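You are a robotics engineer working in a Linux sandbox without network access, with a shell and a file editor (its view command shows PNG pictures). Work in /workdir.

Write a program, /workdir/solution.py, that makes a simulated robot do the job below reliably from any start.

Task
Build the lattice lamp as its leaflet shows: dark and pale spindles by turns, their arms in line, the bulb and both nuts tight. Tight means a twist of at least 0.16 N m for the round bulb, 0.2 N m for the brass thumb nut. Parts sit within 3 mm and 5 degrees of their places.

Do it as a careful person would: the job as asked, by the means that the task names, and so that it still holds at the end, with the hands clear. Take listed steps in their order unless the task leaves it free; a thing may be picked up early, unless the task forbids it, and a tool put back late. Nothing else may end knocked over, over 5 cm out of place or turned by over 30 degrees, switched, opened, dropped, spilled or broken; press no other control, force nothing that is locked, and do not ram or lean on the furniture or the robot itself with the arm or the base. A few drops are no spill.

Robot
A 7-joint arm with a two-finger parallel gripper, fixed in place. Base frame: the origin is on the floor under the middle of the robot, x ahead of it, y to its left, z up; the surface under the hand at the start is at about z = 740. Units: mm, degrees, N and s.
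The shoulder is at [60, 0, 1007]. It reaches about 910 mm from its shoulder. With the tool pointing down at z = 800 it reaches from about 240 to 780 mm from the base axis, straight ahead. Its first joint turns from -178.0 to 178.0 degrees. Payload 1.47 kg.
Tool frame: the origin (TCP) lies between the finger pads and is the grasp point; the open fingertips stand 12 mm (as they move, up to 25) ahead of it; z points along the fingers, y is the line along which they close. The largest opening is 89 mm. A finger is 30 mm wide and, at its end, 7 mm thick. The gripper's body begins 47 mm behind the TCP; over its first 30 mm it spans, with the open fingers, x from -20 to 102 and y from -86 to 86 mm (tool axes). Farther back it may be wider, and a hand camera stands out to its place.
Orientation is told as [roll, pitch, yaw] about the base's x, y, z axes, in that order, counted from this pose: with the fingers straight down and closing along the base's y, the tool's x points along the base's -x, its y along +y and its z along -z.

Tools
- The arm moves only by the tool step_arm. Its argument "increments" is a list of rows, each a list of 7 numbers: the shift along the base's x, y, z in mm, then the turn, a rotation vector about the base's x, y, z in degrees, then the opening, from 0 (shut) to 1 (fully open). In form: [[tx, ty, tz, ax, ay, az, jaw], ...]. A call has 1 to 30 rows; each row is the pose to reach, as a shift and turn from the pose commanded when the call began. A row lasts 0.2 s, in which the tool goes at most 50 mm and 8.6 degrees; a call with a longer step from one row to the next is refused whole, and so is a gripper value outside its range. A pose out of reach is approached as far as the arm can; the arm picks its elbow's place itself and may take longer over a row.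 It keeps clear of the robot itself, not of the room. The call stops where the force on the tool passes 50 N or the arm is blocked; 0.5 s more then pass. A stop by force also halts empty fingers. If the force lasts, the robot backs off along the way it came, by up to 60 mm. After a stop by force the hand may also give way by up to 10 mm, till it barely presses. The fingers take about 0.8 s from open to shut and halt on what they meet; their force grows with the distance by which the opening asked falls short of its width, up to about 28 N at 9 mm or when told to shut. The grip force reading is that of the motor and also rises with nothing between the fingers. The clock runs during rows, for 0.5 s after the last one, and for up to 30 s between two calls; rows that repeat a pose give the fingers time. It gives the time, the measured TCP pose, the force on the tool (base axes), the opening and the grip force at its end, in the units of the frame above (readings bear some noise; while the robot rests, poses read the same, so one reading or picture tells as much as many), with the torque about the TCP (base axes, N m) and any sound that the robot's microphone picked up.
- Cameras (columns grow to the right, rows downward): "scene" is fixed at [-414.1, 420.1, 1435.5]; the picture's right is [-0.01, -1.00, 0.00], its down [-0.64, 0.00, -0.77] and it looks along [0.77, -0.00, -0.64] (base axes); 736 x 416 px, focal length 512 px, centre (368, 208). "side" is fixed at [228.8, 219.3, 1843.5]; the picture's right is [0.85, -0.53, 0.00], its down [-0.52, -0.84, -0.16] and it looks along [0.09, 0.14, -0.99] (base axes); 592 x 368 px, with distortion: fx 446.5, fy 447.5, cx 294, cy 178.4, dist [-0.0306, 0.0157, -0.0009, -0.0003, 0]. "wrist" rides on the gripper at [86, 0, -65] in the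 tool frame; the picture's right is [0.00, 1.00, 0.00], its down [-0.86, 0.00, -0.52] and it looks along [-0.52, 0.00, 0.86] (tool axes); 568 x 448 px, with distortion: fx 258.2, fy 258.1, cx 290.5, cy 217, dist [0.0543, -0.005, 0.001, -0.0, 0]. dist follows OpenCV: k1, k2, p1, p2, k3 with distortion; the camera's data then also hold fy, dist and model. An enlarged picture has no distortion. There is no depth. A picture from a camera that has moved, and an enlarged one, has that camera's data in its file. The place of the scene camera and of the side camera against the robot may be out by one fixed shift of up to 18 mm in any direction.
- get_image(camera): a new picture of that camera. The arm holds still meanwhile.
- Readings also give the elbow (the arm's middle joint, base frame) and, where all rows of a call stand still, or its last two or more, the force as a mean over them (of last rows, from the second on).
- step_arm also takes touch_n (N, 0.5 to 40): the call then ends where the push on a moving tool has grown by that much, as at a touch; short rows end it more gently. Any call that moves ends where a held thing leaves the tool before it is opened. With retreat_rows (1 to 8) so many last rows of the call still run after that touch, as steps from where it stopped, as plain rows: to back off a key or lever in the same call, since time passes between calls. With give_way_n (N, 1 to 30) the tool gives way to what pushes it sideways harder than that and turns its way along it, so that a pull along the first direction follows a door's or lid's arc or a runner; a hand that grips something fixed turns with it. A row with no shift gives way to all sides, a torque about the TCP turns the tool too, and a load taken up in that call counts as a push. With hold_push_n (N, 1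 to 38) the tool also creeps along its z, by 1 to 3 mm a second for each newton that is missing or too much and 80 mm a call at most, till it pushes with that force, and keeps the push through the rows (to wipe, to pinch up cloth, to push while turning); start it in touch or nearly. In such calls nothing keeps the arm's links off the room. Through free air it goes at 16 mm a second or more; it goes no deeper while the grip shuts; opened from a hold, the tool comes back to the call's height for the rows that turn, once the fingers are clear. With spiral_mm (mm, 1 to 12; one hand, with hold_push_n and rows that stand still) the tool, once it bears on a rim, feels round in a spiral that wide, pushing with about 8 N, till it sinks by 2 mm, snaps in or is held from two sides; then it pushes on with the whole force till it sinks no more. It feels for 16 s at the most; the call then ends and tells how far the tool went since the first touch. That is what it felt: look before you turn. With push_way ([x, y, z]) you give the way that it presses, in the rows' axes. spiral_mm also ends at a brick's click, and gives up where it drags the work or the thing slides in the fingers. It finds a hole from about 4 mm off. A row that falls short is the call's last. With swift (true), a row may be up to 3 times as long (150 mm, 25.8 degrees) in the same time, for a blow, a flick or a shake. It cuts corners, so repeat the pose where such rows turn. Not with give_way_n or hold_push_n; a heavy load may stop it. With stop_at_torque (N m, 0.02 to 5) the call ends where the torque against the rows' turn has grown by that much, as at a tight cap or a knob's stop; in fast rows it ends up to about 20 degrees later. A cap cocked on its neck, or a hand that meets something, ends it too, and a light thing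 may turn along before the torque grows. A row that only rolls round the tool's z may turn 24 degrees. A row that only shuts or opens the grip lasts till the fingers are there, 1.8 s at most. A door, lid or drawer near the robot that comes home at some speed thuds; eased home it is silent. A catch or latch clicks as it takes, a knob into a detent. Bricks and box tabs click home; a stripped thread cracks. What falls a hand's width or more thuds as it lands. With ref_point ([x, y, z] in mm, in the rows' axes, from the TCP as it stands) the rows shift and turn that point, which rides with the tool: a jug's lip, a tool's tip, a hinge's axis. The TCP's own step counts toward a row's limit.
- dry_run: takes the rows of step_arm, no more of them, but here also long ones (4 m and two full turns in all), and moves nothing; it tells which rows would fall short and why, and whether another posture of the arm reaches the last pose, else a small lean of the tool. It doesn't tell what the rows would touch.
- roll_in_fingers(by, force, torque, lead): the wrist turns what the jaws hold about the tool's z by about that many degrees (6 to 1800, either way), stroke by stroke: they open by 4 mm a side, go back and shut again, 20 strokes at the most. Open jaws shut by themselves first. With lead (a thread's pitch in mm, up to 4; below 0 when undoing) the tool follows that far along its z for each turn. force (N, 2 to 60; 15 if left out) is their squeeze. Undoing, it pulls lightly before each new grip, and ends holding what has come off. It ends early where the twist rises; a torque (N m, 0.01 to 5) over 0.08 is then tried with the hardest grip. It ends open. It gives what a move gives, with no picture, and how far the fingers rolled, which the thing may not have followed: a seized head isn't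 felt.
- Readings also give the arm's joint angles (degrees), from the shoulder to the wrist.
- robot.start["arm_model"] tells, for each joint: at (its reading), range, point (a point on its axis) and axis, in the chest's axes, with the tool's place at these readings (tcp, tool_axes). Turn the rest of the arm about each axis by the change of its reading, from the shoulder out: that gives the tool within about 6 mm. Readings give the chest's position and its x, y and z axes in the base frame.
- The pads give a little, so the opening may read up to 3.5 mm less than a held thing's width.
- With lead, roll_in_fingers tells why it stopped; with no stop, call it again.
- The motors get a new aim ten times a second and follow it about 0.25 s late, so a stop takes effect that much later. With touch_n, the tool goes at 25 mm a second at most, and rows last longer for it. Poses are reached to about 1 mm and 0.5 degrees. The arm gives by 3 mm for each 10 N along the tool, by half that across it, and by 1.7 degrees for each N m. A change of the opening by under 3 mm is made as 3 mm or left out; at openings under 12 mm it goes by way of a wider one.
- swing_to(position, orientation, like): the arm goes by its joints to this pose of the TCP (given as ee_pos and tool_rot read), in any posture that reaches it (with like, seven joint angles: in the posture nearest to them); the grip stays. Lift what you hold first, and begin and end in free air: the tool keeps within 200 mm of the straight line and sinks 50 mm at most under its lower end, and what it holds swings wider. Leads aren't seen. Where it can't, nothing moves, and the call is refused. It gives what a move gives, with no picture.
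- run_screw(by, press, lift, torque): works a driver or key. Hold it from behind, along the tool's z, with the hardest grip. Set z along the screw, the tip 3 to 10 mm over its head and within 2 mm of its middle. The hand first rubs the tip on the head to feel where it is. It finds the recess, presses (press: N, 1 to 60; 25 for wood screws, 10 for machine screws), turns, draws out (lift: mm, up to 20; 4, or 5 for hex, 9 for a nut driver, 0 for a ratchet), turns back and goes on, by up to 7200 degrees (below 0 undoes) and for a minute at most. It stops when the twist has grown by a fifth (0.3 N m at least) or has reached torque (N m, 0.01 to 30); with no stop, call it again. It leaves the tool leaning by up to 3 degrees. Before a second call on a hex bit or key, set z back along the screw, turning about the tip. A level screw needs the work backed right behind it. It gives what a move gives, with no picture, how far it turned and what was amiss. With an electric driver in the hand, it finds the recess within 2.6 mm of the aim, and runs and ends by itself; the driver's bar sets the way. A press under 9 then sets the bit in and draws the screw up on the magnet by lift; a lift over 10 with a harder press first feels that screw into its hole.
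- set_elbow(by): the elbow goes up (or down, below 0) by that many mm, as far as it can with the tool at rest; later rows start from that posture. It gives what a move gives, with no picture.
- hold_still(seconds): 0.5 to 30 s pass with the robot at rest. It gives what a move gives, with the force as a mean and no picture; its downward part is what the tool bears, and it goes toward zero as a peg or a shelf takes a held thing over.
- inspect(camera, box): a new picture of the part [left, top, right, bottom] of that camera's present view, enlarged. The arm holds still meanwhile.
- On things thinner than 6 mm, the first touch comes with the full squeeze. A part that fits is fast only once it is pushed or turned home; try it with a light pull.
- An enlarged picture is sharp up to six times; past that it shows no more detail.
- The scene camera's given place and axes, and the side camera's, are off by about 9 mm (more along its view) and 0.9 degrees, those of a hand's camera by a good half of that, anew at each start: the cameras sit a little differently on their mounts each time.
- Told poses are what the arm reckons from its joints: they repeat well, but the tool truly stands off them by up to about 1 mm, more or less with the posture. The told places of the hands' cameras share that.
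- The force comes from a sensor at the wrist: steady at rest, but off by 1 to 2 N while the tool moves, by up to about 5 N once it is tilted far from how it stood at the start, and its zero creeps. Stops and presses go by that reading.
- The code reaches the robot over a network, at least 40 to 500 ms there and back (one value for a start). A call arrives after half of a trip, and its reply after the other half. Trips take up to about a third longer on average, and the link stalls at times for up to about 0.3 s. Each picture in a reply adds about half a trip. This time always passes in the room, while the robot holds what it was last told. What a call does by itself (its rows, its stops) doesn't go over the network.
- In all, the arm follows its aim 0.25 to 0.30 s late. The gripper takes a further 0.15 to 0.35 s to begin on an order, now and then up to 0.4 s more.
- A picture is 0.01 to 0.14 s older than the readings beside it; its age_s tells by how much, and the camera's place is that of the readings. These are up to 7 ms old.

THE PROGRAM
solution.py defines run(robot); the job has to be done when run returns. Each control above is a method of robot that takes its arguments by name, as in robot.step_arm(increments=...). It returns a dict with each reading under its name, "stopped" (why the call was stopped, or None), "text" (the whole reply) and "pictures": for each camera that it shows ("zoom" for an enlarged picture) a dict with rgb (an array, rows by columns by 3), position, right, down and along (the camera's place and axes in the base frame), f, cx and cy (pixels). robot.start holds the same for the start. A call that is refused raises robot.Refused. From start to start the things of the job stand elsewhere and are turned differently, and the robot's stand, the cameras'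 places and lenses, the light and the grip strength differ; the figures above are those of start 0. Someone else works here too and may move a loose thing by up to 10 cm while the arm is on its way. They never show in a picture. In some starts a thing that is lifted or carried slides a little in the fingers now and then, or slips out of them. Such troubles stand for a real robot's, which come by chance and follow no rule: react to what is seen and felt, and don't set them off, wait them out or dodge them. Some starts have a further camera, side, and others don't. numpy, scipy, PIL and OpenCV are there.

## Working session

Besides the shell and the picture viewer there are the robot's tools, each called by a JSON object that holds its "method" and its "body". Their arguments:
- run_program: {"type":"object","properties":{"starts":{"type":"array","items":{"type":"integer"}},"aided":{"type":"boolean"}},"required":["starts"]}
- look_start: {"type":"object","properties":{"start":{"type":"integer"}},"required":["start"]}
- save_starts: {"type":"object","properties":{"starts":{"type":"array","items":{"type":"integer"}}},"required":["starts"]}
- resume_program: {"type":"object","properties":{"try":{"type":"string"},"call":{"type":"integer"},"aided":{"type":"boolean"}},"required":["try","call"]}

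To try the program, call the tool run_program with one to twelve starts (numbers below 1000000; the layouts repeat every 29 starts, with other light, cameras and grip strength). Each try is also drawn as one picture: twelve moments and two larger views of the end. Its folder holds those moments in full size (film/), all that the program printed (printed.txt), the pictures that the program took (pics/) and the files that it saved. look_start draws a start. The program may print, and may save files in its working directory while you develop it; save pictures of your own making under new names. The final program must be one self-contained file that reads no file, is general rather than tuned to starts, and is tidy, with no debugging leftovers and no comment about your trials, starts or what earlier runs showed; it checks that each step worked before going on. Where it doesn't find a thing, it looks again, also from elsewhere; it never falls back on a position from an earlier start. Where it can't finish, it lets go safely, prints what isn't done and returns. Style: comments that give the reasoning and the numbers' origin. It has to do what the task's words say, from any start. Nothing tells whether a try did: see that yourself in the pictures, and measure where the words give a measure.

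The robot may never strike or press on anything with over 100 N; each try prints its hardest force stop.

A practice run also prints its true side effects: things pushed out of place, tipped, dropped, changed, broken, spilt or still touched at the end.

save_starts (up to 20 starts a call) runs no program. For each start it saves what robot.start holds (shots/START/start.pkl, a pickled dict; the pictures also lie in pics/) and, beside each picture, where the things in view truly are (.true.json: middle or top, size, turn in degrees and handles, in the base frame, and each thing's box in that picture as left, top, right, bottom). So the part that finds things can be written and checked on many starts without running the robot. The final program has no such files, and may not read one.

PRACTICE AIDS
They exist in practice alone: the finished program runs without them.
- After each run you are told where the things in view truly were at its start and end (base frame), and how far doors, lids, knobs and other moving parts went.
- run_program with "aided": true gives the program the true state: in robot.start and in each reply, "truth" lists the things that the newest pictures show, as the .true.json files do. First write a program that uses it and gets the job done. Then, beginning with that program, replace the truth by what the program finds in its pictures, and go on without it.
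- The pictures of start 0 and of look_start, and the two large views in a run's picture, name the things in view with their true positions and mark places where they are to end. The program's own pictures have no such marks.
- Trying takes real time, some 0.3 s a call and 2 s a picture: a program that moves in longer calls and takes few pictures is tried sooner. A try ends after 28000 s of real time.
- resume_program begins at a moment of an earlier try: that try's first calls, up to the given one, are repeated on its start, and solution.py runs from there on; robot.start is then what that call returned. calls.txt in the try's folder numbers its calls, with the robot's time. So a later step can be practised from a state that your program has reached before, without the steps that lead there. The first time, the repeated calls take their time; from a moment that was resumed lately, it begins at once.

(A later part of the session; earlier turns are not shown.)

```bash
cd /workdir && cat src/45_grips.py && cat dev/h.py && cat dev/x6.py dev/x17.py && cat dev/t47.py
```

```text
# ---------------------------------------------------------------------------
# Ways to hold the parts, and the room that the hand needs.
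# ---------------------------------------------------------------------------
def hand_pose(place, heading, tilt=0.):
    """Tool pose with the camera's side toward the heading; a positive tilt lowers that side."""
    return shift(*place) @ turn('z', heading) @ turn('y', tilt) @ turn('x', 180.)


class Grip:
    """The tool's pose in a part's frame.

    The point lies on the pads, 'depth' behind the tips and 'aside' toward the camera.  A final grip
    is one that the part may be built in with; the others only serve to stand it up within reach."""
    rough = False

    def __init__(self, point, width, depth, tilt, heading=0., aside=0., cost=0., final=True, skew=0.):
        self.tool = (shift(*point) @ turn('x', skew) @ hand_pose((0, 0, 0), heading, tilt)
                     @ shift(-aside, 0., depth - fingertip(width)))
        self.point, self.width, self.tilt, self.final = point, width, tilt, final
        # The opening before and after.  The panel has little room in its slot, and needs more where the hand leans across it.
        self.gap = width + (10. if width > 6 else 4. if final else 16.)
        self.cost = cost + (tilt / 40.) ** 2 * .5 + abs(aside) / 16.


class RoughGrip(Grip):
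    """A grip with the pads' very tips, which only serves to lift a fallen part out of a corner."""
    rough = True

    def __init__(self, height, width, tilt, heading, aside, skew=0.):
        super().__init__((0, 0, height), width, 4., tilt, heading, aside, final=False, skew=skew)
        self.gap, self.cost = width + 7., abs(aside) / 16.


def fitting_grips(kind, found):
    """Those of the grips in which only the pads touch the part."""
    return [grip for grip in found if SHAPES[kind].distance(apply(grip.tool, hand_points(0)[1])).min() > 5.
            and not (grip.rough and SHAPES[kind].distance(apply(grip.tool, hand_points(round(grip.width))[0])).min() < -.8)]


@functools.lru_cache(None)
def rough_grips(kind):
    """Lists of grips of one width each: across any bulge from any side, and for a long part by its two ends."""
    bulges = {'post': (23.6, (31, 49, 60)), 'spindle': (16.6, (59, 69)), 'nut': (26., (7,)), 'bulb': (44.8, (BULB_WAIST,))}
    if kind.split()[-1] not in bulges:
        return []
    (width, heights), length, armed = bulges[kind.split()[-1]], 2 * SHAPES[kind].centre[2], 'spindle' in kind
    found = [[RoughGrip(height, width, tilt, heading, aside) for height in heights for tilt in range(-180, 180, 15)
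              for heading in (range(30, 151, 30) if armed else [0]) for aside in (-11, 0, 11)]]
    if armed or kind == 'post':
        found.append([RoughGrip(length / 2, length, tilt, 0., aside, 90.)
                      for tilt in (range(-60, 61, 15) if armed else [0]) for aside in (-11, -5, 0, 5, 11)])
    return [fitting_grips(kind, options) for options in found]


@functools.lru_cache(None)
def grips(kind):
    if 'spindle' in kind:
        # Flat on the block the pads fix the arms' line; on the top bead and collar they leave the heading free.
        found = [Grip((0, 0, 40), 17.5, 10, tilt) for tilt in range(-50, 51, 10)]
        found += [Grip((0, 0, 40), 17.5, 4, tilt, cost=.4) for tilt in range(-20, 21, 10)]
        found += [Grip((0, 0, 60), 16.6, 6, tilt, heading, np.clip(tilt / 3.5, -9, 9), .5, False)
                  for tilt in (-45, -30, -15, 15, 30, 45) for heading in range(30, 151, 15)]
        found += [Grip((0, 0, 64), 16.6, 4, tilt, 90, -np.sign(tilt) * aside, 1., False)
                  for tilt, aside in ((60, 8), (-60, 8), (75, 6), (-75, 6), (90, 0), (-90, 0))]
    elif kind == 'post':
        found = [Grip((0, 0, 44), 23.6, 16, tilt) for tilt in range(-60, 61, 10)]
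        found += [Grip((0, 0, 51), 23.6, 6, tilt, aside=-np.sign(tilt) * 8, cost=.5) for tilt in (-75, -60, -45, 45, 60, 75)]
    elif kind == 'bulb':
        # At a tilt near -53 the globe hides the cap from the camera.
        found = [Grip((0, 0, BULB_WAIST), 44.8, 12, tilt, cost=2.5 * (abs(tilt + 53) < 25), final=tilt == 0)
                 for tilt in range(-120, 121, 12)]
        found += [Grip((0, 0, BULB_WAIST), 44.8, 8, tilt, cost=3., final=False, skew=skew)
                  for tilt in range(-135, 136, 15) for skew in (-28, 28)]
    elif kind == 'nut':
        found = [Grip((0, 0, 7), 26., 4.5, tilt, cost=1.5 * abs(tilt)) for tilt in (0, -1.5, 1.5, -3, 3)]
        found += [Grip((0, 0, 9), 26., 3, tilt, aside=np.sign(tilt) * 8, final=False) for tilt in (-30, 30)]
        found += [Grip((0, 0, 9), 26., 3, side * tilt, final=False) for tilt in (66, 72, 114, 120) for side in (1, -1)]
    elif kind == 'panel':
        # Behind the top rail the fingers only have room upright, between the crest and a nut.  There the
        # camera stands out beyond the panel's end and sees its foot.
        found = [Grip((70, 0, 143.5), 3., 6, 0)]
        found += [Grip((x, 0, 138), 3., 11, tilt, cost=abs(x - 30) / 150, final=False)
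                  for x in (-76, -40, 0, 40, 76) for tilt in range(-75, 76, 15)]
    else:
        found = [Grip((x, 0, 3 + 16 * np.sin(np.radians(abs(tilt)))), 28., 0, tilt, cost=abs(x) / 30)
                 for x in range(-60, 61, 15) for tilt in range(-30, 31, 15)]
    return fitting_grips(kind, found)


@functools.lru_cache(None)
def symmetries(kind):
    """The moves after which a part looks and fits as before."""
    turns = [turn('z', angle) for angle in range(0, 360, 15 if kind in ('post', 'bulb', 'nut') else 180)]
    if kind == 'post' or 'spindle' in kind:
        middle = shift(*SHAPES[kind].centre)
        turns += [middle @ turn('y', 180.) @ inverse(middle) @ T for T in turns]
    return np.array(turns)


@functools.lru_cache(None)
def hand_points(opening):
    """Points on the fingers, and on the rest of the hand up to the wrist, in the tool's frame."""
    wrist = Lathe([(50, -295), (50, -185)])
    return tuple(thinned(np.vstack([apply(solid.at, solid.skin(step)) for solid in solids]), .8 * step)
                 for solids, step in ((finger_boxes(opening), 4.5), (HAND_BODY + [wrist], 8.)))


class Relief:
    """The height of whatever stands on the table, widened by a few margins.

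    Nothing is taken to be hollow underneath, so a pose that is clear can be left straight up."""
    CELL = 1.25
    MARGINS = (2., 4., 8., 15.)

    def __init__(self, things):
        P = np.vstack([apply(thing.pose, thing.shape.skin) for thing in things])
        self.corner = P[:, :2].min(axis=0) - 30.
        cells = ((P[:, :2] - self.corner) / self.CELL).astype(int)
        heights = np.zeros(cells.max(axis=0) + 24, np.int16)
        np.maximum.at(heights, tuple(cells.T), np.round(10 * (P[:, 2] - TABLE)).astype(np.int16))
        self.maps = [cv2.dilate(heights, cv2.getStructuringElement(cv2.MORPH_ELLIPSE, (2 * round(m / self.CELL) + 1,) * 2))
                     for m in self.MARGINS]

    def room(self, poses, points):
        """For each pose, the widest margin that the points keep; 0 where they touch."""
        poses = np.asarray(poses, np.float32)
        room = np.zeros(len(poses))
        for first in range(0, len(poses), 200):
            T = poses[first:first + 200]
            x, y, z = (T[:, :3, :3] @ points.T.astype(np.float32) + T[:, :3, 3:]).transpose(1, 0, 2)
            rows, columns = (np.clip((v - np.float32(c)) / self.CELL, 0, n - 1).astype(np.int32)
                             for v, c, n in zip((x, y), self.corner, self.maps[0].shape))
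            cells = rows * self.maps[0].shape[1] + columns
            for margin, heights in zip(self.MARGINS, self.maps):
                over = (z - heights.ravel()[cells] / np.float32(10)).min(axis=1) - TABLE
                room[first:first + 200][over > margin / 2] = margin
        return room

    def crowding(self, poses, points):
        """A cost for each pose that grows as its margin shrinks."""
        room = self.room(poses, points)
        return np.where(room > 0, 6. / np.maximum(room, 1.) - .4, np.inf)


# ---- development harness ----
import pickle, time, builtins, os, traceback
from PIL import Image
np.set_printoptions(suppress=True,precision=2,linewidth=170)
_log=open('log.txt','w')
def log(*a): builtins.print(*a,file=_log,flush=True)
def print(*a): log('PRINT',*a); builtins.print(*a)
def show(T): return np.r_[T[:3,3].round(1), Rotation.from_matrix(T[:3,:3]).as_euler('xyz',degrees=True).round(1)].tolist()
def diff(A,B):
    "B against A: shift of the origin and turn, base axes"
    return np.r_[(B[:3,3]-A[:3,3]).round(1),np.degrees(untwist(B@inverse(A))[3:]).round(1)].tolist()
class Proxy:
    def __init__(s,robot,n=0): s.r=robot; s.n=n; s.start=robot.start; s.Refused=robot.Refused; s.truth=None
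    def __getattr__(s,name):
        def call(**k):
            r=getattr(s.r,name)(**k); s.n+=1
            if r.get('truth'): s.truth=r['truth']
            if name not in ('get_image','inspect','hold_still'):
                o={a:b for a,b in k.items() if a!='increments'}
                inc=k.get('increments'); d=f"{len(inc)}x{np.round(inc[-1],1).tolist()}" if inc else ''
                if name=='dry_run': log(f'  #{s.n} dry',r['text'][:200]); return r
                st=(r['stopped'] or '').replace('the force on the tool changed by as much as was asked','TOUCH')
                log(f"  #{s.n} {name if name!='step_arm' else ''}{d}{o or ''} -> {r['ee_pos']} F{r['wrist_force']} T{r['ft_torque']} w{r['gripper_width']} {'j'+str(np.round(r['joint angles']).astype(int).tolist()) if len(k.get('increments',()))>8 else ''} {st[:170]}".replace(', ',',').replace('.0,',',').replace('.0]',']'))
                t=r['text']
                if name in('roll_in_fingers',) or 'sound' in t or 'spiral_mm' in k: log('    TEXT',' | '.join(l for l in t.split('\n') if not l.startswith(('ee_pos','tool_rot','wrist_f','ft_t','gripper_w','grip_f','joint a','elbow','chest','time','joints allow','mean f'))))
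            return r
        return call
def overlay(view,things,others=()):
    im=(255*(view.rgb/255.)**.7).astype('uint8')
    for t in things:
        X,n=view.outline(t.shape,t.pose,[o for o in others if o is not t])
        for u in view.project(X)[0]: cv2.circle(im,(int(round(u[0])),int(round(u[1]))),0,(0,255,255),-1)
    return im
def state(w):
    return dict(n=w.robot.n,things=[(t.kind,t.pose.copy(),t.place) for t in w.table.things],outline=w.table.outline,error=w.arm.camera.error,mount=w.arm.camera.mount,tone=w.arm.camera.table_tone,jaw=w.arm.jaw,aim=w.arm.aim,
        held=w.table.things.index(w.held) if w.held else None,in_hand=w.in_hand,grip=grips(w.held.kind).index(w.grip) if w.held else None,extra={k:v for k,v in vars(w).items() if isinstance(v,(int,float,str,np.ndarray,set))})
def checkpoint(w,name=''):
    os.makedirs('ck',exist_ok=True); d=state(w); d['start']=w.start0; pickle.dump(d,open(f'ck/{w.robot.n}.pkl','wb')); log('CHECKPOINT',w.robot.n,name,'t',w.arm.reply['time'])
_W=[]
def _view(s,picture,_old=Arm.view):
    v=_old(s,picture)
    if _W:
        w=_W[0]; w.track(); os.makedirs('v',exist_ok=True); v.n=w.robot.n
        pic=dict(picture); pic['rgb']=cv2.imencode('.png',np.ascontiguousarray(picture['rgb'][...,:3]))[1]
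        pickle.dump(dict(state(w),pic=pic,tool=s.pose,opening=s.opening,truth=w.robot.truth),open(f'v/{v.n}.pkl','wb'))
    return v
Arm.view=_view
_M=[]
def _match(thing,views,others,_old=match):
    r=_old(thing,views,others)
    if _W and views and hasattr(views[-1],'n') and not _W[0].__dict__.get('quiet'):
        v=views[-1]; v.drawn=getattr(v,'drawn',{}); v.drawn[thing.kind,tuple((thing.centre/30).round())]=Thing(thing.kind,thing.pose.copy(),thing.shape); _M.append((v,thing.kind,r,thing.pose.copy()))
    return r
match=_match
def flush():
    for v in {id(m[0]):m[0] for m in _M}.values(): Image.fromarray(overlay(v,v.drawn.values())).save(f'v/{v.n}.jpg',quality=92)
    out=list(_M); _M.clear(); return out
def true_error(w,kind,pose):
    c=apply(pose,SHAPES[kind].centre); T=[q for q in (w.robot.truth or []) if q.get('name','').replace('bored ','')==kind and 'centre' in q]
    if not T: return ''
    q=min(T,key=lambda q:np.linalg.norm(q['centre']-c)); lean=angle_between(pose[:3,2],UP)
    return f"TRUE {(q['centre']-c).round(1).tolist()} tilt {min(q.get('tilt',0),180-q.get('tilt',0))} vs {min(lean,180-lean):.1f}"+(f" yaw {(q['yaw']-bearing(pose[:3,0])+90)%180-90:.1f}" if kind!='post' else '')
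def sc(m): return f'{m[2][0]:.2f}/{m[2][1]}'
def wrapm(cls,name,after,before=None):
    if not hasattr(cls,name): return
    old=getattr(cls,name)
    def new(s,*a,**k):
        b=before(s,*a,**k) if before else None; r=None
        try: r=old(s,*a,**k); return r
        finally:
            try: after(s,r,b,*a,**k)
            except Exception: log(traceback.format_exc()[-300:])
    setattr(cls,name,new)
def _look(w,r,b,t,*a):
    m=flush(); log('look',m[-1][0].n,t.kind,sc(m[-1]),diff(b,t.pose),true_error(w,t.kind,t.pose))
wrapm(Worker,'look',_look,lambda w,t,*a:t.pose.copy())
def _take(w,r,b,p,*a):
    m=flush(); log('take',m and m[-1][0].n,m and sc(m[-1]),m and diff(b,m[-1][3]),m and true_error(w,p.thing.kind,m[-1][3]),'w',w.arm.opening)
wrapm(Worker,'take',_take,lambda w,p,*a:p.thing.pose.copy())
def _lih(w,r,b,v,*a):
    m=flush(); t=w.held; log('in hand',v.n,' '.join(sc(x) for x in m),diff(m[0][3],m[-1][3]),'ACCEPTED' if np.abs(b-w.in_hand).max()>1e-6 else '',true_error(w,t.kind,m[0][3]))
wrapm(Worker,'look_in_hand',_lih,lambda w,*a:w.in_hand.copy())
def _lap(w,r,b,v):
    t=w.held; match(t,[v],w.table.others(t)); m=flush(); log('along panel',v.n,sc(m[-1]),'change in panel axes',show(inverse(b)@w.in_hand))
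wrapm(Worker,'look_along_panel',_lap,lambda w,*a:w.in_hand.copy())
def _refit(tb,r,b,base,*a):
    flush(); log('refit',base.kind,f'{r[0]:.2f}/{r[1]}',diff(b,base.pose))
wrapm(Table,'refit',_refit,lambda tb,base,*a:base.pose.copy())
wrapm(Worker,'lower',lambda w,r,b,goal,*a:log('lowered',((w.arm.pose@w.in_hand)[:3,3]-goal[:3,3]).round(1).tolist(),'calls',w.robot.n-b),lambda w,*a:w.robot.n)
def _verify(w,r,b,t,*a):
    m=flush(); T=twin(t.kind,m[-1][3],b); log('judge',m[-1][0].n,t.name,r,sc(m[-1]),diff(b@shift(*SHAPES[t.kind].centre),T@shift(*SHAPES[t.kind].centre)),true_error(w,t.kind,m[-1][3]))
wrapm(Builder,'sight',lambda w,r,b,p,v:p.kind=='panel' and log('sight panel',r and show(inverse(w.goal(p)[1])@r.pose)))
def _fit(thing,views,others,st,slacks=(3., 2., 1.2, .7, .4, .3),_old=fit):
    _old(thing,views,others,st,slacks)
    if _W and getattr(_W[0],'lining',None) is not None and 'spindle' in thing.kind: thing.te=true_error(_W[0],thing.kind,thing.pose).split(' ')[-1]; _W[0].lining.append(thing); match(thing,views,others)
fit=_fit
def _lined(w,r,b):
    flush(); P=w.table.plinth.pose
    for k in range(0,len(w.lining),10): log('arms',' '.join(f"{wrap(2*(bearing(t.pose[:3,0])-bearing(P[:3,0])))/2:.1f}({t.te})" for t in w.lining[k:k+10]))
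    w.lining=None
wrapm(Builder,'line_up_arms',_lined,lambda w:setattr(w,'lining',[]))
wrapm(Builder,'push_flat',lambda w,r,b,t,y:log('PUSHED FLAT',t.place,round(y,1)))
wrapm(Builder,'start_thread',lambda w,r,b:log('STARTED THREAD'))
wrapm(Builder,'judge',_verify,lambda w,t,*a:w.goal(t)[1].copy())
def _confirm(w,r,b,t,V):
    if len(V)>2: m=flush(); log('confirm',t.kind,sc(m[-1]),show(t.pose))
wrapm(Worker,'confirm',_confirm)
def _plan(w,p,b,place,things,*a):
    if p: log(f'plan {place.name} cost {p.cost:.1f} tilt {p.grip.tilt} final {p.final} take',show(p.source@p.grip.tool),'put',show(p.goal@p.grip.tool),f'{time.process_time()-b:.1f}s')
wrapm(Builder,'plan',_plan,lambda *a:time.process_time())
def _quiet(tb,*a):
    _W[0].quiet=True; return list(tb.things),time.process_time()
def _rec(tb,r,b,*a):
    w=_W[0]; w.quiet=False; log(f'recognise {time.process_time()-b[1]:.0f}s missing',{k:tb.missing(k) for k in KIT if tb.missing(k)},'gone',[t.kind for t in b[0] if t not in tb.things])
    for t in tb.things:
        if t not in b[0]: log('  +' if len(b[0])<3 else '+',t.kind,f'{getattr(t,"sc",0):.2f}/{getattr(t,"ed",0):.2f}',show(t.pose),true_error(w,t.kind,t.pose))
    log('  rejected',[(t.kind,round(float(t.sc),2),t.centre.round().tolist()) for t in sorted((t for t in tb.rejected if not any(overlap(t,o) for o in tb.things)),key=lambda t:-t.sc)[:3]])
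wrapm(Table,'recognise',_rec,_quiet)
def _trials(s,*a,_old=Table.trials):
    for q,e,t in _old(s,*a): t.sc=q; t.ed=e; yield q,e,t
Table.trials=_trials
wrapm(Builder,'install',lambda w,r,b,p:None,lambda w,p:checkpoint(w,'BUILD '+p.name))
wrapm(Builder,'recover',lambda w,r,b,*a:None,lambda w,p,*a:(checkpoint(w,'RECOVER '+p.name),side(w,w.arm.pose[:3,3]-[0,0,40],110),log('TRUTH',[(q['name'][-7:],q['centre'],q['tilt']) for q in w.robot.truth or [] if np.linalg.norm(np.array(q['centre'])-w.arm.pose[:3,3])<250])))
def begin(robot,ck=None):
    if ck is None:
        w=Builder(Proxy(robot)); w.start0={k:v for k,v in robot.start.items()}
    else:
        d=pickle.load(open(f'/workdir/runs/{ck[0]}/ck/{ck[1]}.pkl','rb')); p=Proxy(robot,d['n']); p.start=d['start']; w=Builder(p); w.start0=d['start']
        vars(w).update(d['extra']); w.arm.note(robot.start); w.arm.jaw=d['jaw']; w.arm.aim=d.get('aim',w.arm.pose); w.arm.camera.error=d['error']; w.arm.camera.table_tone=d['tone']; w.table.outline=d['outline']
        for k,T,b in d['things']: t=Thing(k,T); t.place=b; w.table.things.append(t)
        w.table.plinth=w.table.things[0]; w.held=None if d['held'] is None else w.table.things[d['held']]; w.in_hand=d['in_hand']
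        if w.held: w.grip=grips(w.held.kind)[d['grip']]
    _W.append(w); return w
def side(w,p,h=70,cam='scene',name=None):
    sc=w.start0['pictures'][cam]; c=np.array(p)-sc['position']; d=c@sc['along']; u=sc['cx']+sc['f']*(c@sc['right'])/d; v=sc['cy']+sc['f']*(c@sc['down'])/d; r=sc['f']*h/d; H,W=sc['rgb'].shape[:2]
    pic=w.robot.inspect(camera=cam,box=[max(0,u-r*1.3),max(0,v-r),min(W,u+r*1.3),min(H,v+r)])['pictures']['zoom']
    os.makedirs('v',exist_ok=True); Image.fromarray((255*(pic['rgb'][...,:3]/255.)**.7).astype('uint8')).save(f'v/{w.robot.n}s.jpg',quality=92)
CK=None
ONLY=None
PATIENCE=7
def run(robot):
    w=begin(robot,CK)
    try:
        if not CK: w.survey()
        w.read_leaflet()
        if ONLY: w.places=[p for p in w.places if any(k in p.name for k in ONLY)]
        w.build(); checkpoint(w,'end'); w.empty_hand()
    except Exception as e:
        log('FAIL',repr(e),[f'{f.name}:{f.lineno}' for f in traceback.extract_tb(e.__traceback__) if f.name!='new']); checkpoint(w,'fail')
        side(w,w.arm.pose[:3,3],70)
    print('undone',[p.name for p in w.undone()])
    side(w,w.table.plinth.centre,140)
# full run with injected drops (the fingers open at a random moment soon after the lift)
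CK=None
ONLY=None
PATIENCE=7
class Dropper:
    def __init__(s,robot): s.r=robot; s.start=robot.start; s.Refused=robot.Refused; s.left=None
    def __getattr__(s,name): return getattr(s.r,name)
    def step_arm(s,increments,**k):
        w=_W[0]
        if s.left is not None and w.held:
            if len(increments)>=s.left:
                rows=[list(r) for r in increments[:s.left+3]]
                for r in rows[s.left-1:]: r[6]=min(1.,(w.grip.width+14)/89)
                s.r.step_arm(increments=rows); s.left=None; w.robot.n+=1
                r=dict(s.r.step_arm(increments=[[0,0,0,0,0,0,0.]])); r['stopped']='the held thing left the tool'; log('PRINT DROPPED',w.held.kind,r['ee_pos']); return r
            s.left-=len(increments)
        return s.r.step_arm(increments=increments,**k)
def run(robot):
    d=Dropper(robot); w=begin(d,CK)
    rng=np.random.default_rng(int(abs(w.start0['ee_pos'][0])*10))
    try:
        if not CK: w.survey()
        w.read_leaflet()
        if ONLY: w.places=[p for p in w.places if any(k in p.name for k in ONLY)]
        names=[p.name for p in w.places if p.kind not in('nut','panel','bulb')]
        todo=[] if CK else list(rng.choice(names,3,replace=False))+['left nut','right nut']+['bulb']*(rng.random()<.5)
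        old=w.fetch
        def fetch(place):
            if place.name in todo: todo.remove(place.name); d.left=int(rng.integers(7,26))
            return old(place)
        w.fetch=fetch
        w.build(); checkpoint(w,'end'); w.empty_hand()
    except Exception as e:
        log('FAIL',repr(e),[f'{f.name}:{f.lineno}' for f in traceback.extract_tb(e.__traceback__) if f.name!='new']); checkpoint(w,'fail')
        side(w,w.arm.pose[:3,3],70)
    print('undone',[p.name for p in w.undone()],[t.place for t in w.askew])
    side(w,w.table.plinth.centre,140)
exec(open('/workdir/dev/off.py').read())
import os
def fall(b,kind,rng,where):
    "random resting pose near a point"
    m=Mosaic([],where,30.); m.layer=lambda c,h:np.ones((m.count+180,)*2)
    al=np.zeros((m.count,)*2,bool); al[10,10]=True
    P=[shift(*C[0])@A for A,C in m.perches(kind,b.table.things,al)]
    P=[T for T in P if kind=='bulb' or kind=='nut' and round(Thing(kind,T).lean) in (0,90,135) or kind!='nut' and Thing(kind,T).lean>40]
    if not P: return None
    z=np.array([Thing(kind,T).centre[2] for T in P]); p=np.exp(-(z-z.min())/6.)
    return P[rng.choice(len(P),p=p/p.sum())]
def worlds(runs,names):
    for run in runs:
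        for l in open(f'/workdir/runs/{run}/log.txt'):
            if l.startswith('CHECKPOINT') and 'BUILD' in l:
                name=l.split('BUILD ')[1].split(' t ')[0]
                if any(k in name for k in names): yield run,int(l.split()[1]),name
def sample_case(w,rng):
    run,n,name=w; b=ckworld(run,n); place=[p for p in b.places if p.name==name][0]
    L=b.table.loose(place.kind)
    if not L: return None
    t=L[rng.integers(len(L))]; b.table.things.remove(t)
    s=rng.random()**1.5; where=t.centre*(1-s)+s*b.table.plinth.centre+np.r_[rng.normal(0,40,2),0]
    if b.table.on_top(where[None])[0]<20: return None
    T=fall(b,t.kind,rng,where)
    if T is None: return None
    t.pose=T
    if min(o.shape.distance(apply(inverse(o.pose)@t.pose,t.shape.skin)).min() for o in b.table.things)<-1.5 or t.centre[2]>TABLE+49: return None
    b.table.things.append(t)
    return b,place,t
RUNS=['037_start32','037_start34','037_start36','037_start37','037_start58','038_start20','038_start21','038_start22','038_start23','038_start24','040_start25','040_start26','040_start28','040_start60']
if __name__=='__main__':
    rng=np.random.default_rng(int(sys.argv[3])); W=list(worlds(RUNS,[sys.argv[1]])); bad=[]; N=rough=0
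    while N<int(sys.argv[2]):
        w=W[rng.integers(len(W))]; c=sample_case(w,rng)
        if not c: continue
        b,place,t=c; N+=1
        try: p=b.plan(place,[t]); rough+=p.grip.rough; p.grip.rough and (setattr(t,'pose',p.source),b.planner.lay_out(t,inverse(p.grip.tool),p.grip.gap))
        except Hitch as e:
            bad.append((w,t.pose,[k for k,o in enumerate(ckworld(*w[:2]).table.things) if not any(np.allclose(o.pose,q.pose) for q in b.table.things)][0]))
            near=sorted((round(float(o.shape.distance(apply(inverse(o.pose)@t.pose,t.shape.skin)).min())),o.kind) for o in b.table.others(t))[:2]
            print(str(e)[:8],w,t.centre.round(),round(t.lean),'r',round(np.linalg.norm(t.centre[:2]-[60,0])),'plinth',apply(inverse(b.table.plinth.pose),t.centre).round() if b.table.over_plinth(t.centre,40) else '',near,flush=True)
    print(len(bad),'of',N,'rough',rough); pickle.dump(bad,open(f'/workdir/dev/bad2_{sys.argv[1]}.pkl','wb'))
```

```bash
cd /workdir && cat src/40_search.py
```

```text
# ---------------------------------------------------------------------------
# Finding things: colours that agree across many pictures give guesses, edges decide.
# ---------------------------------------------------------------------------
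class Mosaic:
    """The pictures' colours, projected onto level planes and averaged."""
    CELL = 3.

    def __init__(self, views, middle, reach):
        self.views = [(view, view.unhidden()) for view in views]
        self.middle, self.corner = np.r_[middle[:2], TABLE], np.asarray(middle[:2]) - reach
        self.count = int(2 * reach / self.CELL)
        self.layers = {}

    def places(self, rows, columns):
        return self.corner + self.CELL * np.stack([columns, rows], -1)

    def cells_in(self, corners):
        cells = ((np.asarray(corners)[:, :2] - self.corner) / self.CELL).astype(np.int32)
        return cv2.fillConvexPoly(np.zeros((self.count,) * 2, np.uint8), cv2.convexHull(cells), 1) > 0

    def layer(self, colour, height):
        """The chance of the colour in each cell at this height over the table."""
        height = 6 * round(height / 6)
        if (colour, height) not in self.layers:
            total = np.zeros((self.count, self.count, 2), np.float32)
            for view, mask in self.views:
                back = inverse(view.pose)
                plane = np.c_[self.CELL * back[:3, :2], apply(back, [*self.corner, TABLE + height])]
                lens = np.array([[view.f, 0, view.middle[0]], [0, view.f, view.middle[1]], [0, 0, 1]])
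                # Slanting rays count less, and those near the horizon not at all.
                ys, xs = np.ogrid[:mask.shape[0], :mask.shape[1]]
                x, y = np.float32((xs - view.middle[0]) / view.f), np.float32((ys - view.middle[1]) / view.f)
                down = -view.pose[2, :3].astype(np.float32)
                weight = mask * np.maximum((down[0] * x + down[1] * y + down[2]) / np.sqrt(1 + x * x + y * y) - .35, 0)
                total += cv2.warpPerspective(np.dstack([view.colour(colour) * weight, weight]), lens @ plane,
                                             total.shape[:2], flags=cv2.INTER_LINEAR | cv2.WARP_INVERSE_MAP)
            self.layers[colour, height] = np.pad(total[..., 0] / (total[..., 1] + .05), 90)
        return self.layers[colour, height]

    def mean(self, colour, P):
        """For each cell, the colour's mean over points given from that cell of the table."""
        total = np.zeros((self.count, self.count), np.float32)
        for x, y, z in P:
            row, column = 90 + round(y / self.CELL), 90 + round(x / self.CELL)
            total += self.layer(colour, z)[row:row + self.count, column:column + self.count]
        return total / len(P)

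    def perches(self, kind, things, allowed):
        """Where a fallen part may lie, on or against anything: for each attitude, the places of its centre.

        Over each cell of its colour it is let down until it touches; a long part rests where no other lean brings it lower."""
        shape, long = SHAPES[kind], kind not in ('bulb', 'nut')
        ground = np.zeros((self.count + 180,) * 2, np.float32)
        P = np.vstack([apply(thing.pose, thing.shape.skin) for thing in things]) - [*self.corner, TABLE]
        P = P[P[:, 2] < 50.]        # what is higher may overhang
        cells = np.clip(np.round(P[:, :2] / self.CELL).astype(int) + 90, 0, len(ground) - 1)
        np.maximum.at(ground, (cells[:, 1], cells[:, 0]), P[:, 2])
        ground = ndimage.grey_closing(ground, 3).ravel()
        coloured = np.max([self.layer(shape.solids[0].colour, height) for height in range(12, 61, 12)], axis=0) > .45
        rows, columns = np.nonzero(coloured & np.pad(allowed, 90))
        for yaw in range(0, 180 if long else 360, 15):
            attitudes = [tipped(kind, yaw, lean) for lean in (np.arange(-90., 90., 7.5) if long else range(0, 181, 15))]
            heights = []
            for attitude in attitudes:
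                P = apply(attitude, shape.skin)
                P = P[P[:, 2].argsort()]
                steps, lowest = np.unique(np.round(P[:, :2] / self.CELL).astype(int) @ [1, len(coloured)], return_index=True)
                heights.append((ground[(rows * len(coloured) + columns)[:, None] + steps] - np.float32(P[lowest, 2])).max(axis=1))
            rests = (heights < ndimage.minimum_filter1d(heights, 3, axis=0, mode='wrap') + .3) | (not long)
            for attitude, height, rest in zip(attitudes, heights, rests & (np.array(heights) < 56.)):
                if rest.any():
                    yield attitude, np.c_[self.places(rows[rest] - 90, columns[rest] - 90), TABLE + height[rest]]

    def guesses(self, kind, attitudes, allowed):
        """The likeliest poses: the thing's colours are there, and its main colour is not beside it."""
        main = SHAPES[kind].solids[0].colour
        best, which = np.zeros(allowed.shape, np.float32), np.zeros(allowed.shape, int)
        for k, attitude in enumerate(attitudes):
            inside, beside = probes(SHAPES[kind], attitude)
            score = sum((1. if colour == main else .4) * self.mean(colour, P) for colour, P in inside.items())
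            score -= .8 * self.mean(main, beside)
            which[score > best] = k
            best = np.maximum(best, score)
        best *= allowed
        apart = 2 * int(SHAPES[kind].radius / 12) + 5
        peaks = np.argwhere((best == ndimage.maximum_filter(best, apart)) & (best > min(.3, .6 * best.max())))
        peaks = sorted(map(tuple, peaks), key=lambda cell: -best[cell])
        return [(shift(*self.places(*cell), TABLE) @ attitudes[which[cell]], best[cell]) for cell in peaks]


def probes(shape, pose):
    """Points well inside each material of a shape, and points level with the main one's beside it."""
    step = np.clip(shape.radius / 6, 6., 30.)
    inside = {}
    for solid in shape.solids:
        core = np.maximum(solid.half - 3., 0.) * ([0, 0, 1] if isinstance(solid, Lathe) else 1)
        P = np.stack(np.meshgrid(*[spaced(-h, h, step) for h in core]), -1).reshape(-1, 3)
        if isinstance(solid, Box) and solid.half[2] < 12:
            P[:, 2] = solid.half[2]
        inside.setdefault(solid.colour, []).append(apply(pose @ solid.at, P))
    main = shape.solids[0]
    start, ways = inside[main.colour][0], circle(1., 0., 1.)[0]
    walk = start[:, None, None] + ways[:, None] * np.arange(4., 36., 3.)[:, None]
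    sides = ConvexHull(apply(pose @ main.at, main.skin(step))[:, :2]).equations
    out = (walk[..., :2] @ sides[:, :2].T + sides[:, 2]).max(axis=-1) > 4.5
    beside = np.take_along_axis(walk, out.argmax(axis=2)[..., None, None], 2)[out.any(axis=2)][:, 0]
    return {colour: thinned(np.vstack(P), step) for colour, P in inside.items()}, thinned(beside, 1.5 * step)


def tipped(kind, yaw, lean):
    """A pose about the thing's centre; a lying spindle has its arms level."""
    return turn('z', yaw) @ turn('y', lean) @ shift(*-SHAPES[kind].centre) @ turn('z', 90. * ('spindle' in kind))


def resting(kind):
    """Usual ways in which a thing rests; each is a list of poses about its centre's place on the table."""
    def lying(lean, height, turns=360):
        return [shift(z=height) @ tipped(kind, yaw, lean) for yaw in range(0, turns, 15)]

    if 'spindle' in kind:
        return [[shift(z=5)], lying(90, 9, 180) + lying(72, 20) + lying(90, 29, 180)]
    if kind == 'post':
        return [[shift(z=5)], lying(90, 12, 180) + lying(74, 20) + lying(60, 26) + lying(90, 31, 180)]
    if kind == 'bulb':
        return [[shift(z=HOLDER_FLOOR)], lying(70, 18)]
    if kind == 'nut':
        return [[np.eye(4)], lying(90, 13) + lying(132, 10.5)]
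    return [[turn('z', yaw) @ shift(*-SHAPES[kind].centre[:2])
             for yaw in range(0, 360 if kind in ('plinth', 'leaflet') else 180, 4)]]


def laid_flat(thing):
    """For a thing that lies about flat on the table, the pose in which it lies quite flat."""
    lean, height, leeway = (70.4, 17.9, 12.) if thing.kind == 'bulb' else (90., thing.shape.solids[0].half[0], 6.)
    rise = TABLE + height - thing.centre[2]
    if abs(thing.lean - lean) < leeway and abs(rise) < leeway * 2 / 3:
        return moved(thing, np.r_[0, 0, rise, unit(np.cross(UP, thing.pose[:3, 2])) * np.radians(lean - thing.lean)])
    return None


def nearest_views(views, thing, count=7):
    """The pictures that show most of the thing, and from nearest."""
    marks = apply(thing.pose, thing.shape.skin[::max(1, len(thing.shape.skin) // 20)])
    worth = [view.clear(marks, ()).mean() * view.f / np.linalg.norm(view.pose[:3, 3] - thing.centre) for view in views]
    return [views[k] for k in np.argsort(worth)[::-1][:count] if worth[k] > 0]


def overlap(a, b):
    """Whether two things reach into each other, further than a tenon into its hole."""
    if np.linalg.norm(a.centre - b.centre) > a.shape.radius + b.shape.radius:
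        return False
    return any((q.shape.distance(apply(inverse(q.pose) @ p.pose, p.shape.skin)) < 0).mean() > .2
               for p, q in ((a, b), (b, a)))


LEVEL = doubt([8, 8, .3, .1, .1, 6])        # for a thing that rests on something level
FREE = doubt([6, 6, 4, 12, 12, 12])
THERE = .39     # from several sides, a thing shows over half of its edges and an empty place under 0.3


class Table:
    """What is known of the things on the table."""

    def __init__(self, camera):
        self.camera = camera
        self.things = []
        self.plinth = None
        self.outline = None
        self.rejected = []      # what the last search took for a missing thing, but could not bear out
        self.refuted = []       # what a close look showed not to be there

    def all(self, kind):
        return [thing for thing in self.things if thing.kind == kind]

    def loose(self, kind):
        return [thing for thing in self.all(kind) if not thing.place]

    def missing(self, kind):
        return KIT[kind] - len(self.all(kind))

    def others(self, *these):
        return [thing for thing in self.things if thing not in these]

    def landmarks(self, *but):
        """The things whose edges are plain and whose poses are well known."""
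        return [thing for thing in self.others(*but) if thing.kind not in ('panel', 'stand', 'holder', 'leaflet')]

    def over_plinth(self, point, margin=0.):
        return (np.abs(apply(inverse(self.plinth.pose), point)[:2]) < self.plinth.shape.solids[0].half[:2] + margin).all()

    def hints(self, kinds):
        """A few spots, well apart, where a missing thing of these kinds may be."""
        spots = []
        for thing in self.rejected:
            if thing.kind in kinds and self.missing(thing.kind) and not any(overlap(thing, other) for other in self.things):
                spots += [thing.centre] * all(np.linalg.norm(thing.centre - spot) > 80. for spot in spots)
        return spots[:3]

    def find_plinth(self, views, middle):
        """The plinth is the largest dark thing; seen from several sides it also shows how the camera sits."""
        self.camera.balance(views)
        mosaic = Mosaic(views, middle, 700.)
        tried = []
        for pose, _ in mosaic.guesses('plinth', resting('plinth')[0], np.ones((mosaic.count,) * 2))[:3]:
            for flip in (0, 180):
                self.camera.error, plinth = np.eye(4), Thing('plinth', pose @ turn('z', flip))
                near = nearest_views(views, plinth, 14)
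                self.camera.calibrate([(plinth, near, (), doubt([20, 20, .5, .05, .05, 6]))],
                                      np.repeat([14, 10, 7, 5, 3, 2, 1], 3))
                tried.append((match(plinth, near, ())[0], self.camera.error, plinth))
            if max(trial[0] for trial in tried) > .6:
                break
        score, self.camera.error, plinth = max(tried, key=lambda trial: trial[0], default=(0, np.eye(4), None))
        self.plinth = plinth if score > .45 else None
        return score

    def calibrate(self, views, finger_views):
        """The fingers fix where the camera sits, things far apart on the table fix where it points."""
        sightings = [(thing, nearest_views(views, thing, 14), self.others(thing), doubt([20, 20, .5, .05, .05, 6]))
                     for thing in self.things if thing.kind in ('plinth', 'middle rail', 'top rail', 'rack')]
        self.camera.calibrate(sightings + finger_sightings(finger_views), (2, 2, 1.5, 1.5, 1, 1, .7, .5, .4, .3))

    def on_top(self, points):
        """How far inside the table's edge the points are."""
        return np.array([cv2.pointPolygonTest(self.outline, (float(x), float(y)), True) for x, y in points[:, :2]])

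    def seat(self, thing):
        """Put an upright thing down on what is under it, or into the hole there."""
        height = 0.
        for base in self.things:
            x, y, z = apply(inverse(base.pose), thing.pose[:3, 3])
            half = base.shape.solids[0].half
            if base is self.plinth and abs(x) < half[0] and abs(y - ROW) < 14. and z > 28.:
                height = z      # it stands somewhere in the lattice
            elif base.kind in ('rack', 'pegs', 'holder', 'plinth') and abs(x) < half[0] and abs(y) < half[1]:
                height = 2 * half[2]
                if base.kind == 'rack' and 'spindle' in thing.kind:
                    height -= TENON
        height = {'panel': STAND_FLOOR, 'bulb': HOLDER_FLOOR}.get(thing.kind, height)      # these stand in a groove or hole only
        thing.pose = shift(*thing.pose[:2, 3], TABLE + height) @ turn('z', bearing(thing.pose[:3, 0]))

    def settle(self, thing, views, reach, leans=()):
        """Fit a thing whose place is known to within the reach; tells how well its edges then agree."""
        others, views = self.others(thing), nearest_views(views, thing)
        upright = thing.lean < 20
        turns = (0,) if upright else (-10, 0, 10)
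        if upright and 'spindle' in thing.kind:
            turns = range(0, 180, 15)
        elif thing.shape.radius > 100 and reach > 10:
            turns = range(-12, 13, 3)
        if upright:
            self.seat(thing)
        poses = [moved(thing, np.radians([0, 0, 0, 0, 0, yaw])) for yaw in turns]
        poses += [shift(*thing.centre[:2], TABLE) @ pose for pose in leans
                  if abs(unit(pose[:2, 2]) @ unit(thing.pose[:2, 2])) > .95]
        best_of(thing, poses, grid(reach, max(1.5, reach / 7)), views, others, max(1.2, reach / 7))
        if upright:
            self.seat(thing)
        slacks = (6, 4) * (reach > 10) + (3, 2, 1.5, 1, .7, .5)
        fit(thing, views, others, LEVEL if upright and thing.kind != 'panel' else FREE, slacks)
        if laid_flat(thing) is not None:
            thing.pose = laid_flat(thing)
            fit(thing, views, others, LEVEL, (1.5, 1., .7, .5))
        share, count = match(thing, views, others)
        return share * min(count / 90., 1.)     # a few edges may agree by chance

    def find_arms(self, spindle, views, gain=0.):
        """Turn a standing spindle so that most of its edges are borne out, if that gains such a share of them."""
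        others = self.others(spindle)
        trials = [Thing(spindle.kind, spindle.pose @ turn('z', yaw)) for yaw in range(0, 180, 10)]
        scores = [evidence(trial, views, others) for trial in trials]
        scores[0] += gain * match(spindle, views, others)[1]
        spindle.pose = trials[np.argmax(scores)].pose
        fit(spindle, views, others, LEVEL, (1., .7, .5, .4, .3))

    def find_lean(self, panel, views):
        """A groove lets the panel lean by 3.5 degrees either way, and a fit may take one face's edges for the other's."""
        others, foot = self.others(panel), shift(*panel.pose[:3, 3]) @ turn('z', bearing(panel.pose[:3, 0]))
        trials = [Thing('panel', foot @ turn('x', lean)) for lean in (-3.5, -1.7, 0., 1.7, 3.5)]
        for trial in trials:
            fit(trial, views, others, FREE, (2., 1.5, 1., .7, .4, .3))
        panel.pose = max(trials, key=lambda trial: match(trial, views, others)[0]).pose

    def find_edge(self, mosaic):
        """The table is the rectangle round the larger patches of its colour."""
        top = ndimage.binary_opening(mosaic.layer('table', 0)[90:-90, 90:-90] > .7, iterations=4)
        labels = ndimage.label(top)[0]
        areas = np.bincount(labels[top])
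        cells = np.argwhere(np.isin(labels, np.flatnonzero(areas > .1 * areas.max())))
        self.outline = cv2.boxPoints(cv2.minAreaRect(mosaic.places(*cells.T).astype(np.float32)))

    def credible(self, thing, edges, score, close):
        """Real things score over 0.05 from afar and show half of their edges from close by."""
        if not self.missing(thing.kind) or any(overlap(thing, other) for other in self.things):
            return False
        doubted = any(other.kind == thing.kind and overlap(thing, other) for other in self.refuted)
        return score > .05 and (edges > .47 if close else not doubted)

    def recognise(self, views, middle, reach):
        """Look within the reach of a point for whatever of the kit is not known."""
        mosaic, close = Mosaic(views, middle, reach), reach < 300.
        if self.outline is None:
            self.find_edge(mosaic)
        self.rejected = []
        for kinds in (('leaflet', 'top rail', 'middle rail', 'rack', 'pegs'), ('panel', 'holder'),
                      ('bulb', 'nut', 'post', 'dark spindle', 'pale spindle')):
            finders = [self.trials] + [self.fallen] * (close and 'bulb' in kinds)
            trials = [trial for kind in kinds if self.missing(kind) for finder in finders for trial in finder(kind, mosaic, views)]
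            for score, edges, thing in sorted(trials, key=lambda trial: -trial[0]):
                if self.credible(thing, edges, score, close):
                    if 'spindle' in thing.kind and thing.lean < 20:
                        self.find_arms(thing, nearest_views(views, thing))
                    self.things.append(thing)
                else:
                    self.rejected.append(thing)
        # What the panel and the bulb stand in is largely hidden by them.
        for kind, base, turns in (('panel', 'stand', [0]), ('bulb', 'holder', range(0, 180, 6))):
            for thing in self.all(kind):
                known = [other for other in self.all(base) if np.linalg.norm((other.pose - thing.pose)[:2, 3]) < 15.]
                if thing.lean < 20 and not known and not self.over_plinth(thing.centre):
                    under = Thing(base, shift(*thing.pose[:2, 3], TABLE) @ turn('z', bearing(thing.pose[:3, 0])))
                    best_of(under, [under.pose @ turn('z', yaw) for yaw in turns], np.zeros((1, 3)),
                            nearest_views(views, under), self.things, 2.)
                    self.things = self.others(*self.all(base)) + [under]

    def allowed(self, kind, mosaic):
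        """The cells in which to look."""
        allowed = ndimage.binary_dilation(mosaic.cells_in(self.outline), iterations=3)
        allowed &= np.linalg.norm(mosaic.places(*np.indices(allowed.shape)), axis=-1) < 1020.      # the arm's reach
        for leaflet in self.all('leaflet'):     # its drawings would pass for parts, its corners for the bulb
            rim = 35 * (kind == 'bulb')
            allowed &= ~mosaic.cells_in(apply(leaflet.pose, [[x, y, 0] for x in (-210 - rim, 210 + rim) for y in (-rim, 400)]))
        return allowed

    def trials(self, kind, mosaic, views):
        """Things of this kind where its colours are, each with a score from its colours and edges."""
        for attitudes in resting(kind):
            guesses = ((Thing(kind, pose), colour) for pose, colour in mosaic.guesses(kind, attitudes, self.allowed(kind, mosaic)))
            free = (guess for guess in guesses if not any(overlap(guess[0], other) for other in self.things))
            for thing, colour in itertools.islice(free, 2 * KIT[kind] + 2):
                reach = {'leaflet': 36., 'panel': 28.}.get(kind, 6.)
                edges = self.settle(thing, views, reach, attitudes if thing.lean > 20 else ())
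                yield edges * edges * colour, edges, thing

    def fallen(self, kind, mosaic, views):
        """Like the trials, for a part in any pose: it lies where there are edges that no known thing explains."""
        shape, found, tried = SHAPES[kind], [], []
        fields = [view.unexplained(self.things) for view in views[-5:]]
        for attitude, centres in mosaic.perches(kind, self.things, self.allowed(kind, mosaic)):
            score, count = 0., 20.
            for view, field in zip(views[-5:], fields):
                X, normal = view.outline(shape, shift(*mosaic.middle) @ attitude, gap=9.)
                X, normal = X[::len(X) // 45 + 1], normal[::len(X) // 45 + 1]
                seen = sample(field, view.project(X - mosaic.middle + centres[:, None])[0])
                score += (seen * np.c_[doubled(normal), np.full(len(X), .3)]).sum(axis=(1, 2))
                count += len(X)
            found += [(score[k] / np.sqrt(count), shift(*centres[k]) @ attitude) for k in np.argsort(score)[-30:]]
        for _, pose in sorted(found, key=lambda pair: -pair[0]):
            thing = Thing(kind, pose)
            if len(tried) < 2 * self.missing(kind) + 4 and sum(np.linalg.norm(thing.centre - at) < 20. for at in tried) < 3:
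                tried.append(thing.centre)
                edges = self.settle(thing, views, 3.)
                yield edges * edges * self.tint(thing, views), edges, thing

    def tint(self, thing, views):
        """How much of the thing shows its main colour."""
        colour = thing.shape.solids[0].colour
        core = apply(thing.pose, probes(thing.shape, np.eye(4))[0][colour])
        seen = [sample(view.colour(colour)[..., None], view.project(core[view.clear(core, self.things)])[0]) for view in views]
        return np.vstack(seen + [[0.]]).mean()

    def review(self, views, middle, reach):
        """Forget the loose things that are gone from their places, and look for all that is missing."""
        gone = []
        for thing in self.others(self.plinth):
            if not thing.place and thing.kind in KIT and np.linalg.norm((thing.centre - middle)[:2]) < reach:
                share, count = match(thing, nearest_views(views, thing), self.others(thing))
                gone += [thing] * bool(count > 60 and share < THERE)
        self.things = self.others(*gone)
        self.recognise(views, middle, reach + 100.)
        for thing in gone:      # what is only in the way is safer kept than forgotten
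            self.things += [thing] * (thing.kind not in PARTS and self.missing(thing.kind) > 0)

    def follow_plinth(self, views):
        """Fit the plinth anew, and look for it in its surroundings if it has been moved."""
        plinth, near = self.plinth, nearest_views(views, self.plinth, 10)
        if self.refit(plinth, near, LEVEL, (4, 3, 2, 1, .7, .5))[0] > .45:
            return
        mosaic = Mosaic(views, plinth.centre, 300.)
        for pose, _ in mosaic.guesses('plinth', resting('plinth')[0], np.ones((mosaic.count,) * 2))[:2]:
            found = Thing('plinth', pose @ turn('z', 180. * (pose[:3, 0] @ plinth.pose[:3, 0] < 0)))
            fit(found, near, (), doubt([20, 20, .3, .1, .1, 6]), np.repeat([14, 10, 7, 5, 3, 2, 1], 2))
            if match(found, near, ())[0] > match(plinth, near, ())[0] + .1:
                self.move(plinth, found.pose)

    def move(self, base, pose):
        """What is built on the plinth goes with it."""
        change = pose @ inverse(base.pose)
        for thing in self.things:
            if thing is base or base is self.plinth and thing.place:
                thing.pose = change @ thing.pose

    def refit(self, base, views, stiffness, slacks=(2., 1.2, .7, .4, .3)):
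        """Fit the plinth or a thing that carries others; tells how well its edges then agree."""
        near, afield, others = Thing(base.kind, base.pose), Thing(base.kind, base.pose), self.others(base)
        best_of(afield, [base.pose], grid(4., 1.), views, others, .8)
        for seen in (near, afield):
            fit(seen, views, others, stiffness, slacks)
        # A search may gain 20 edge points by chance; one that undoes a wrong fit gains 60.
        self.move(base, (afield if evidence(afield, views, others) > evidence(near, views, others) + 32. else near).pose)
        return match(base, views, others)
```

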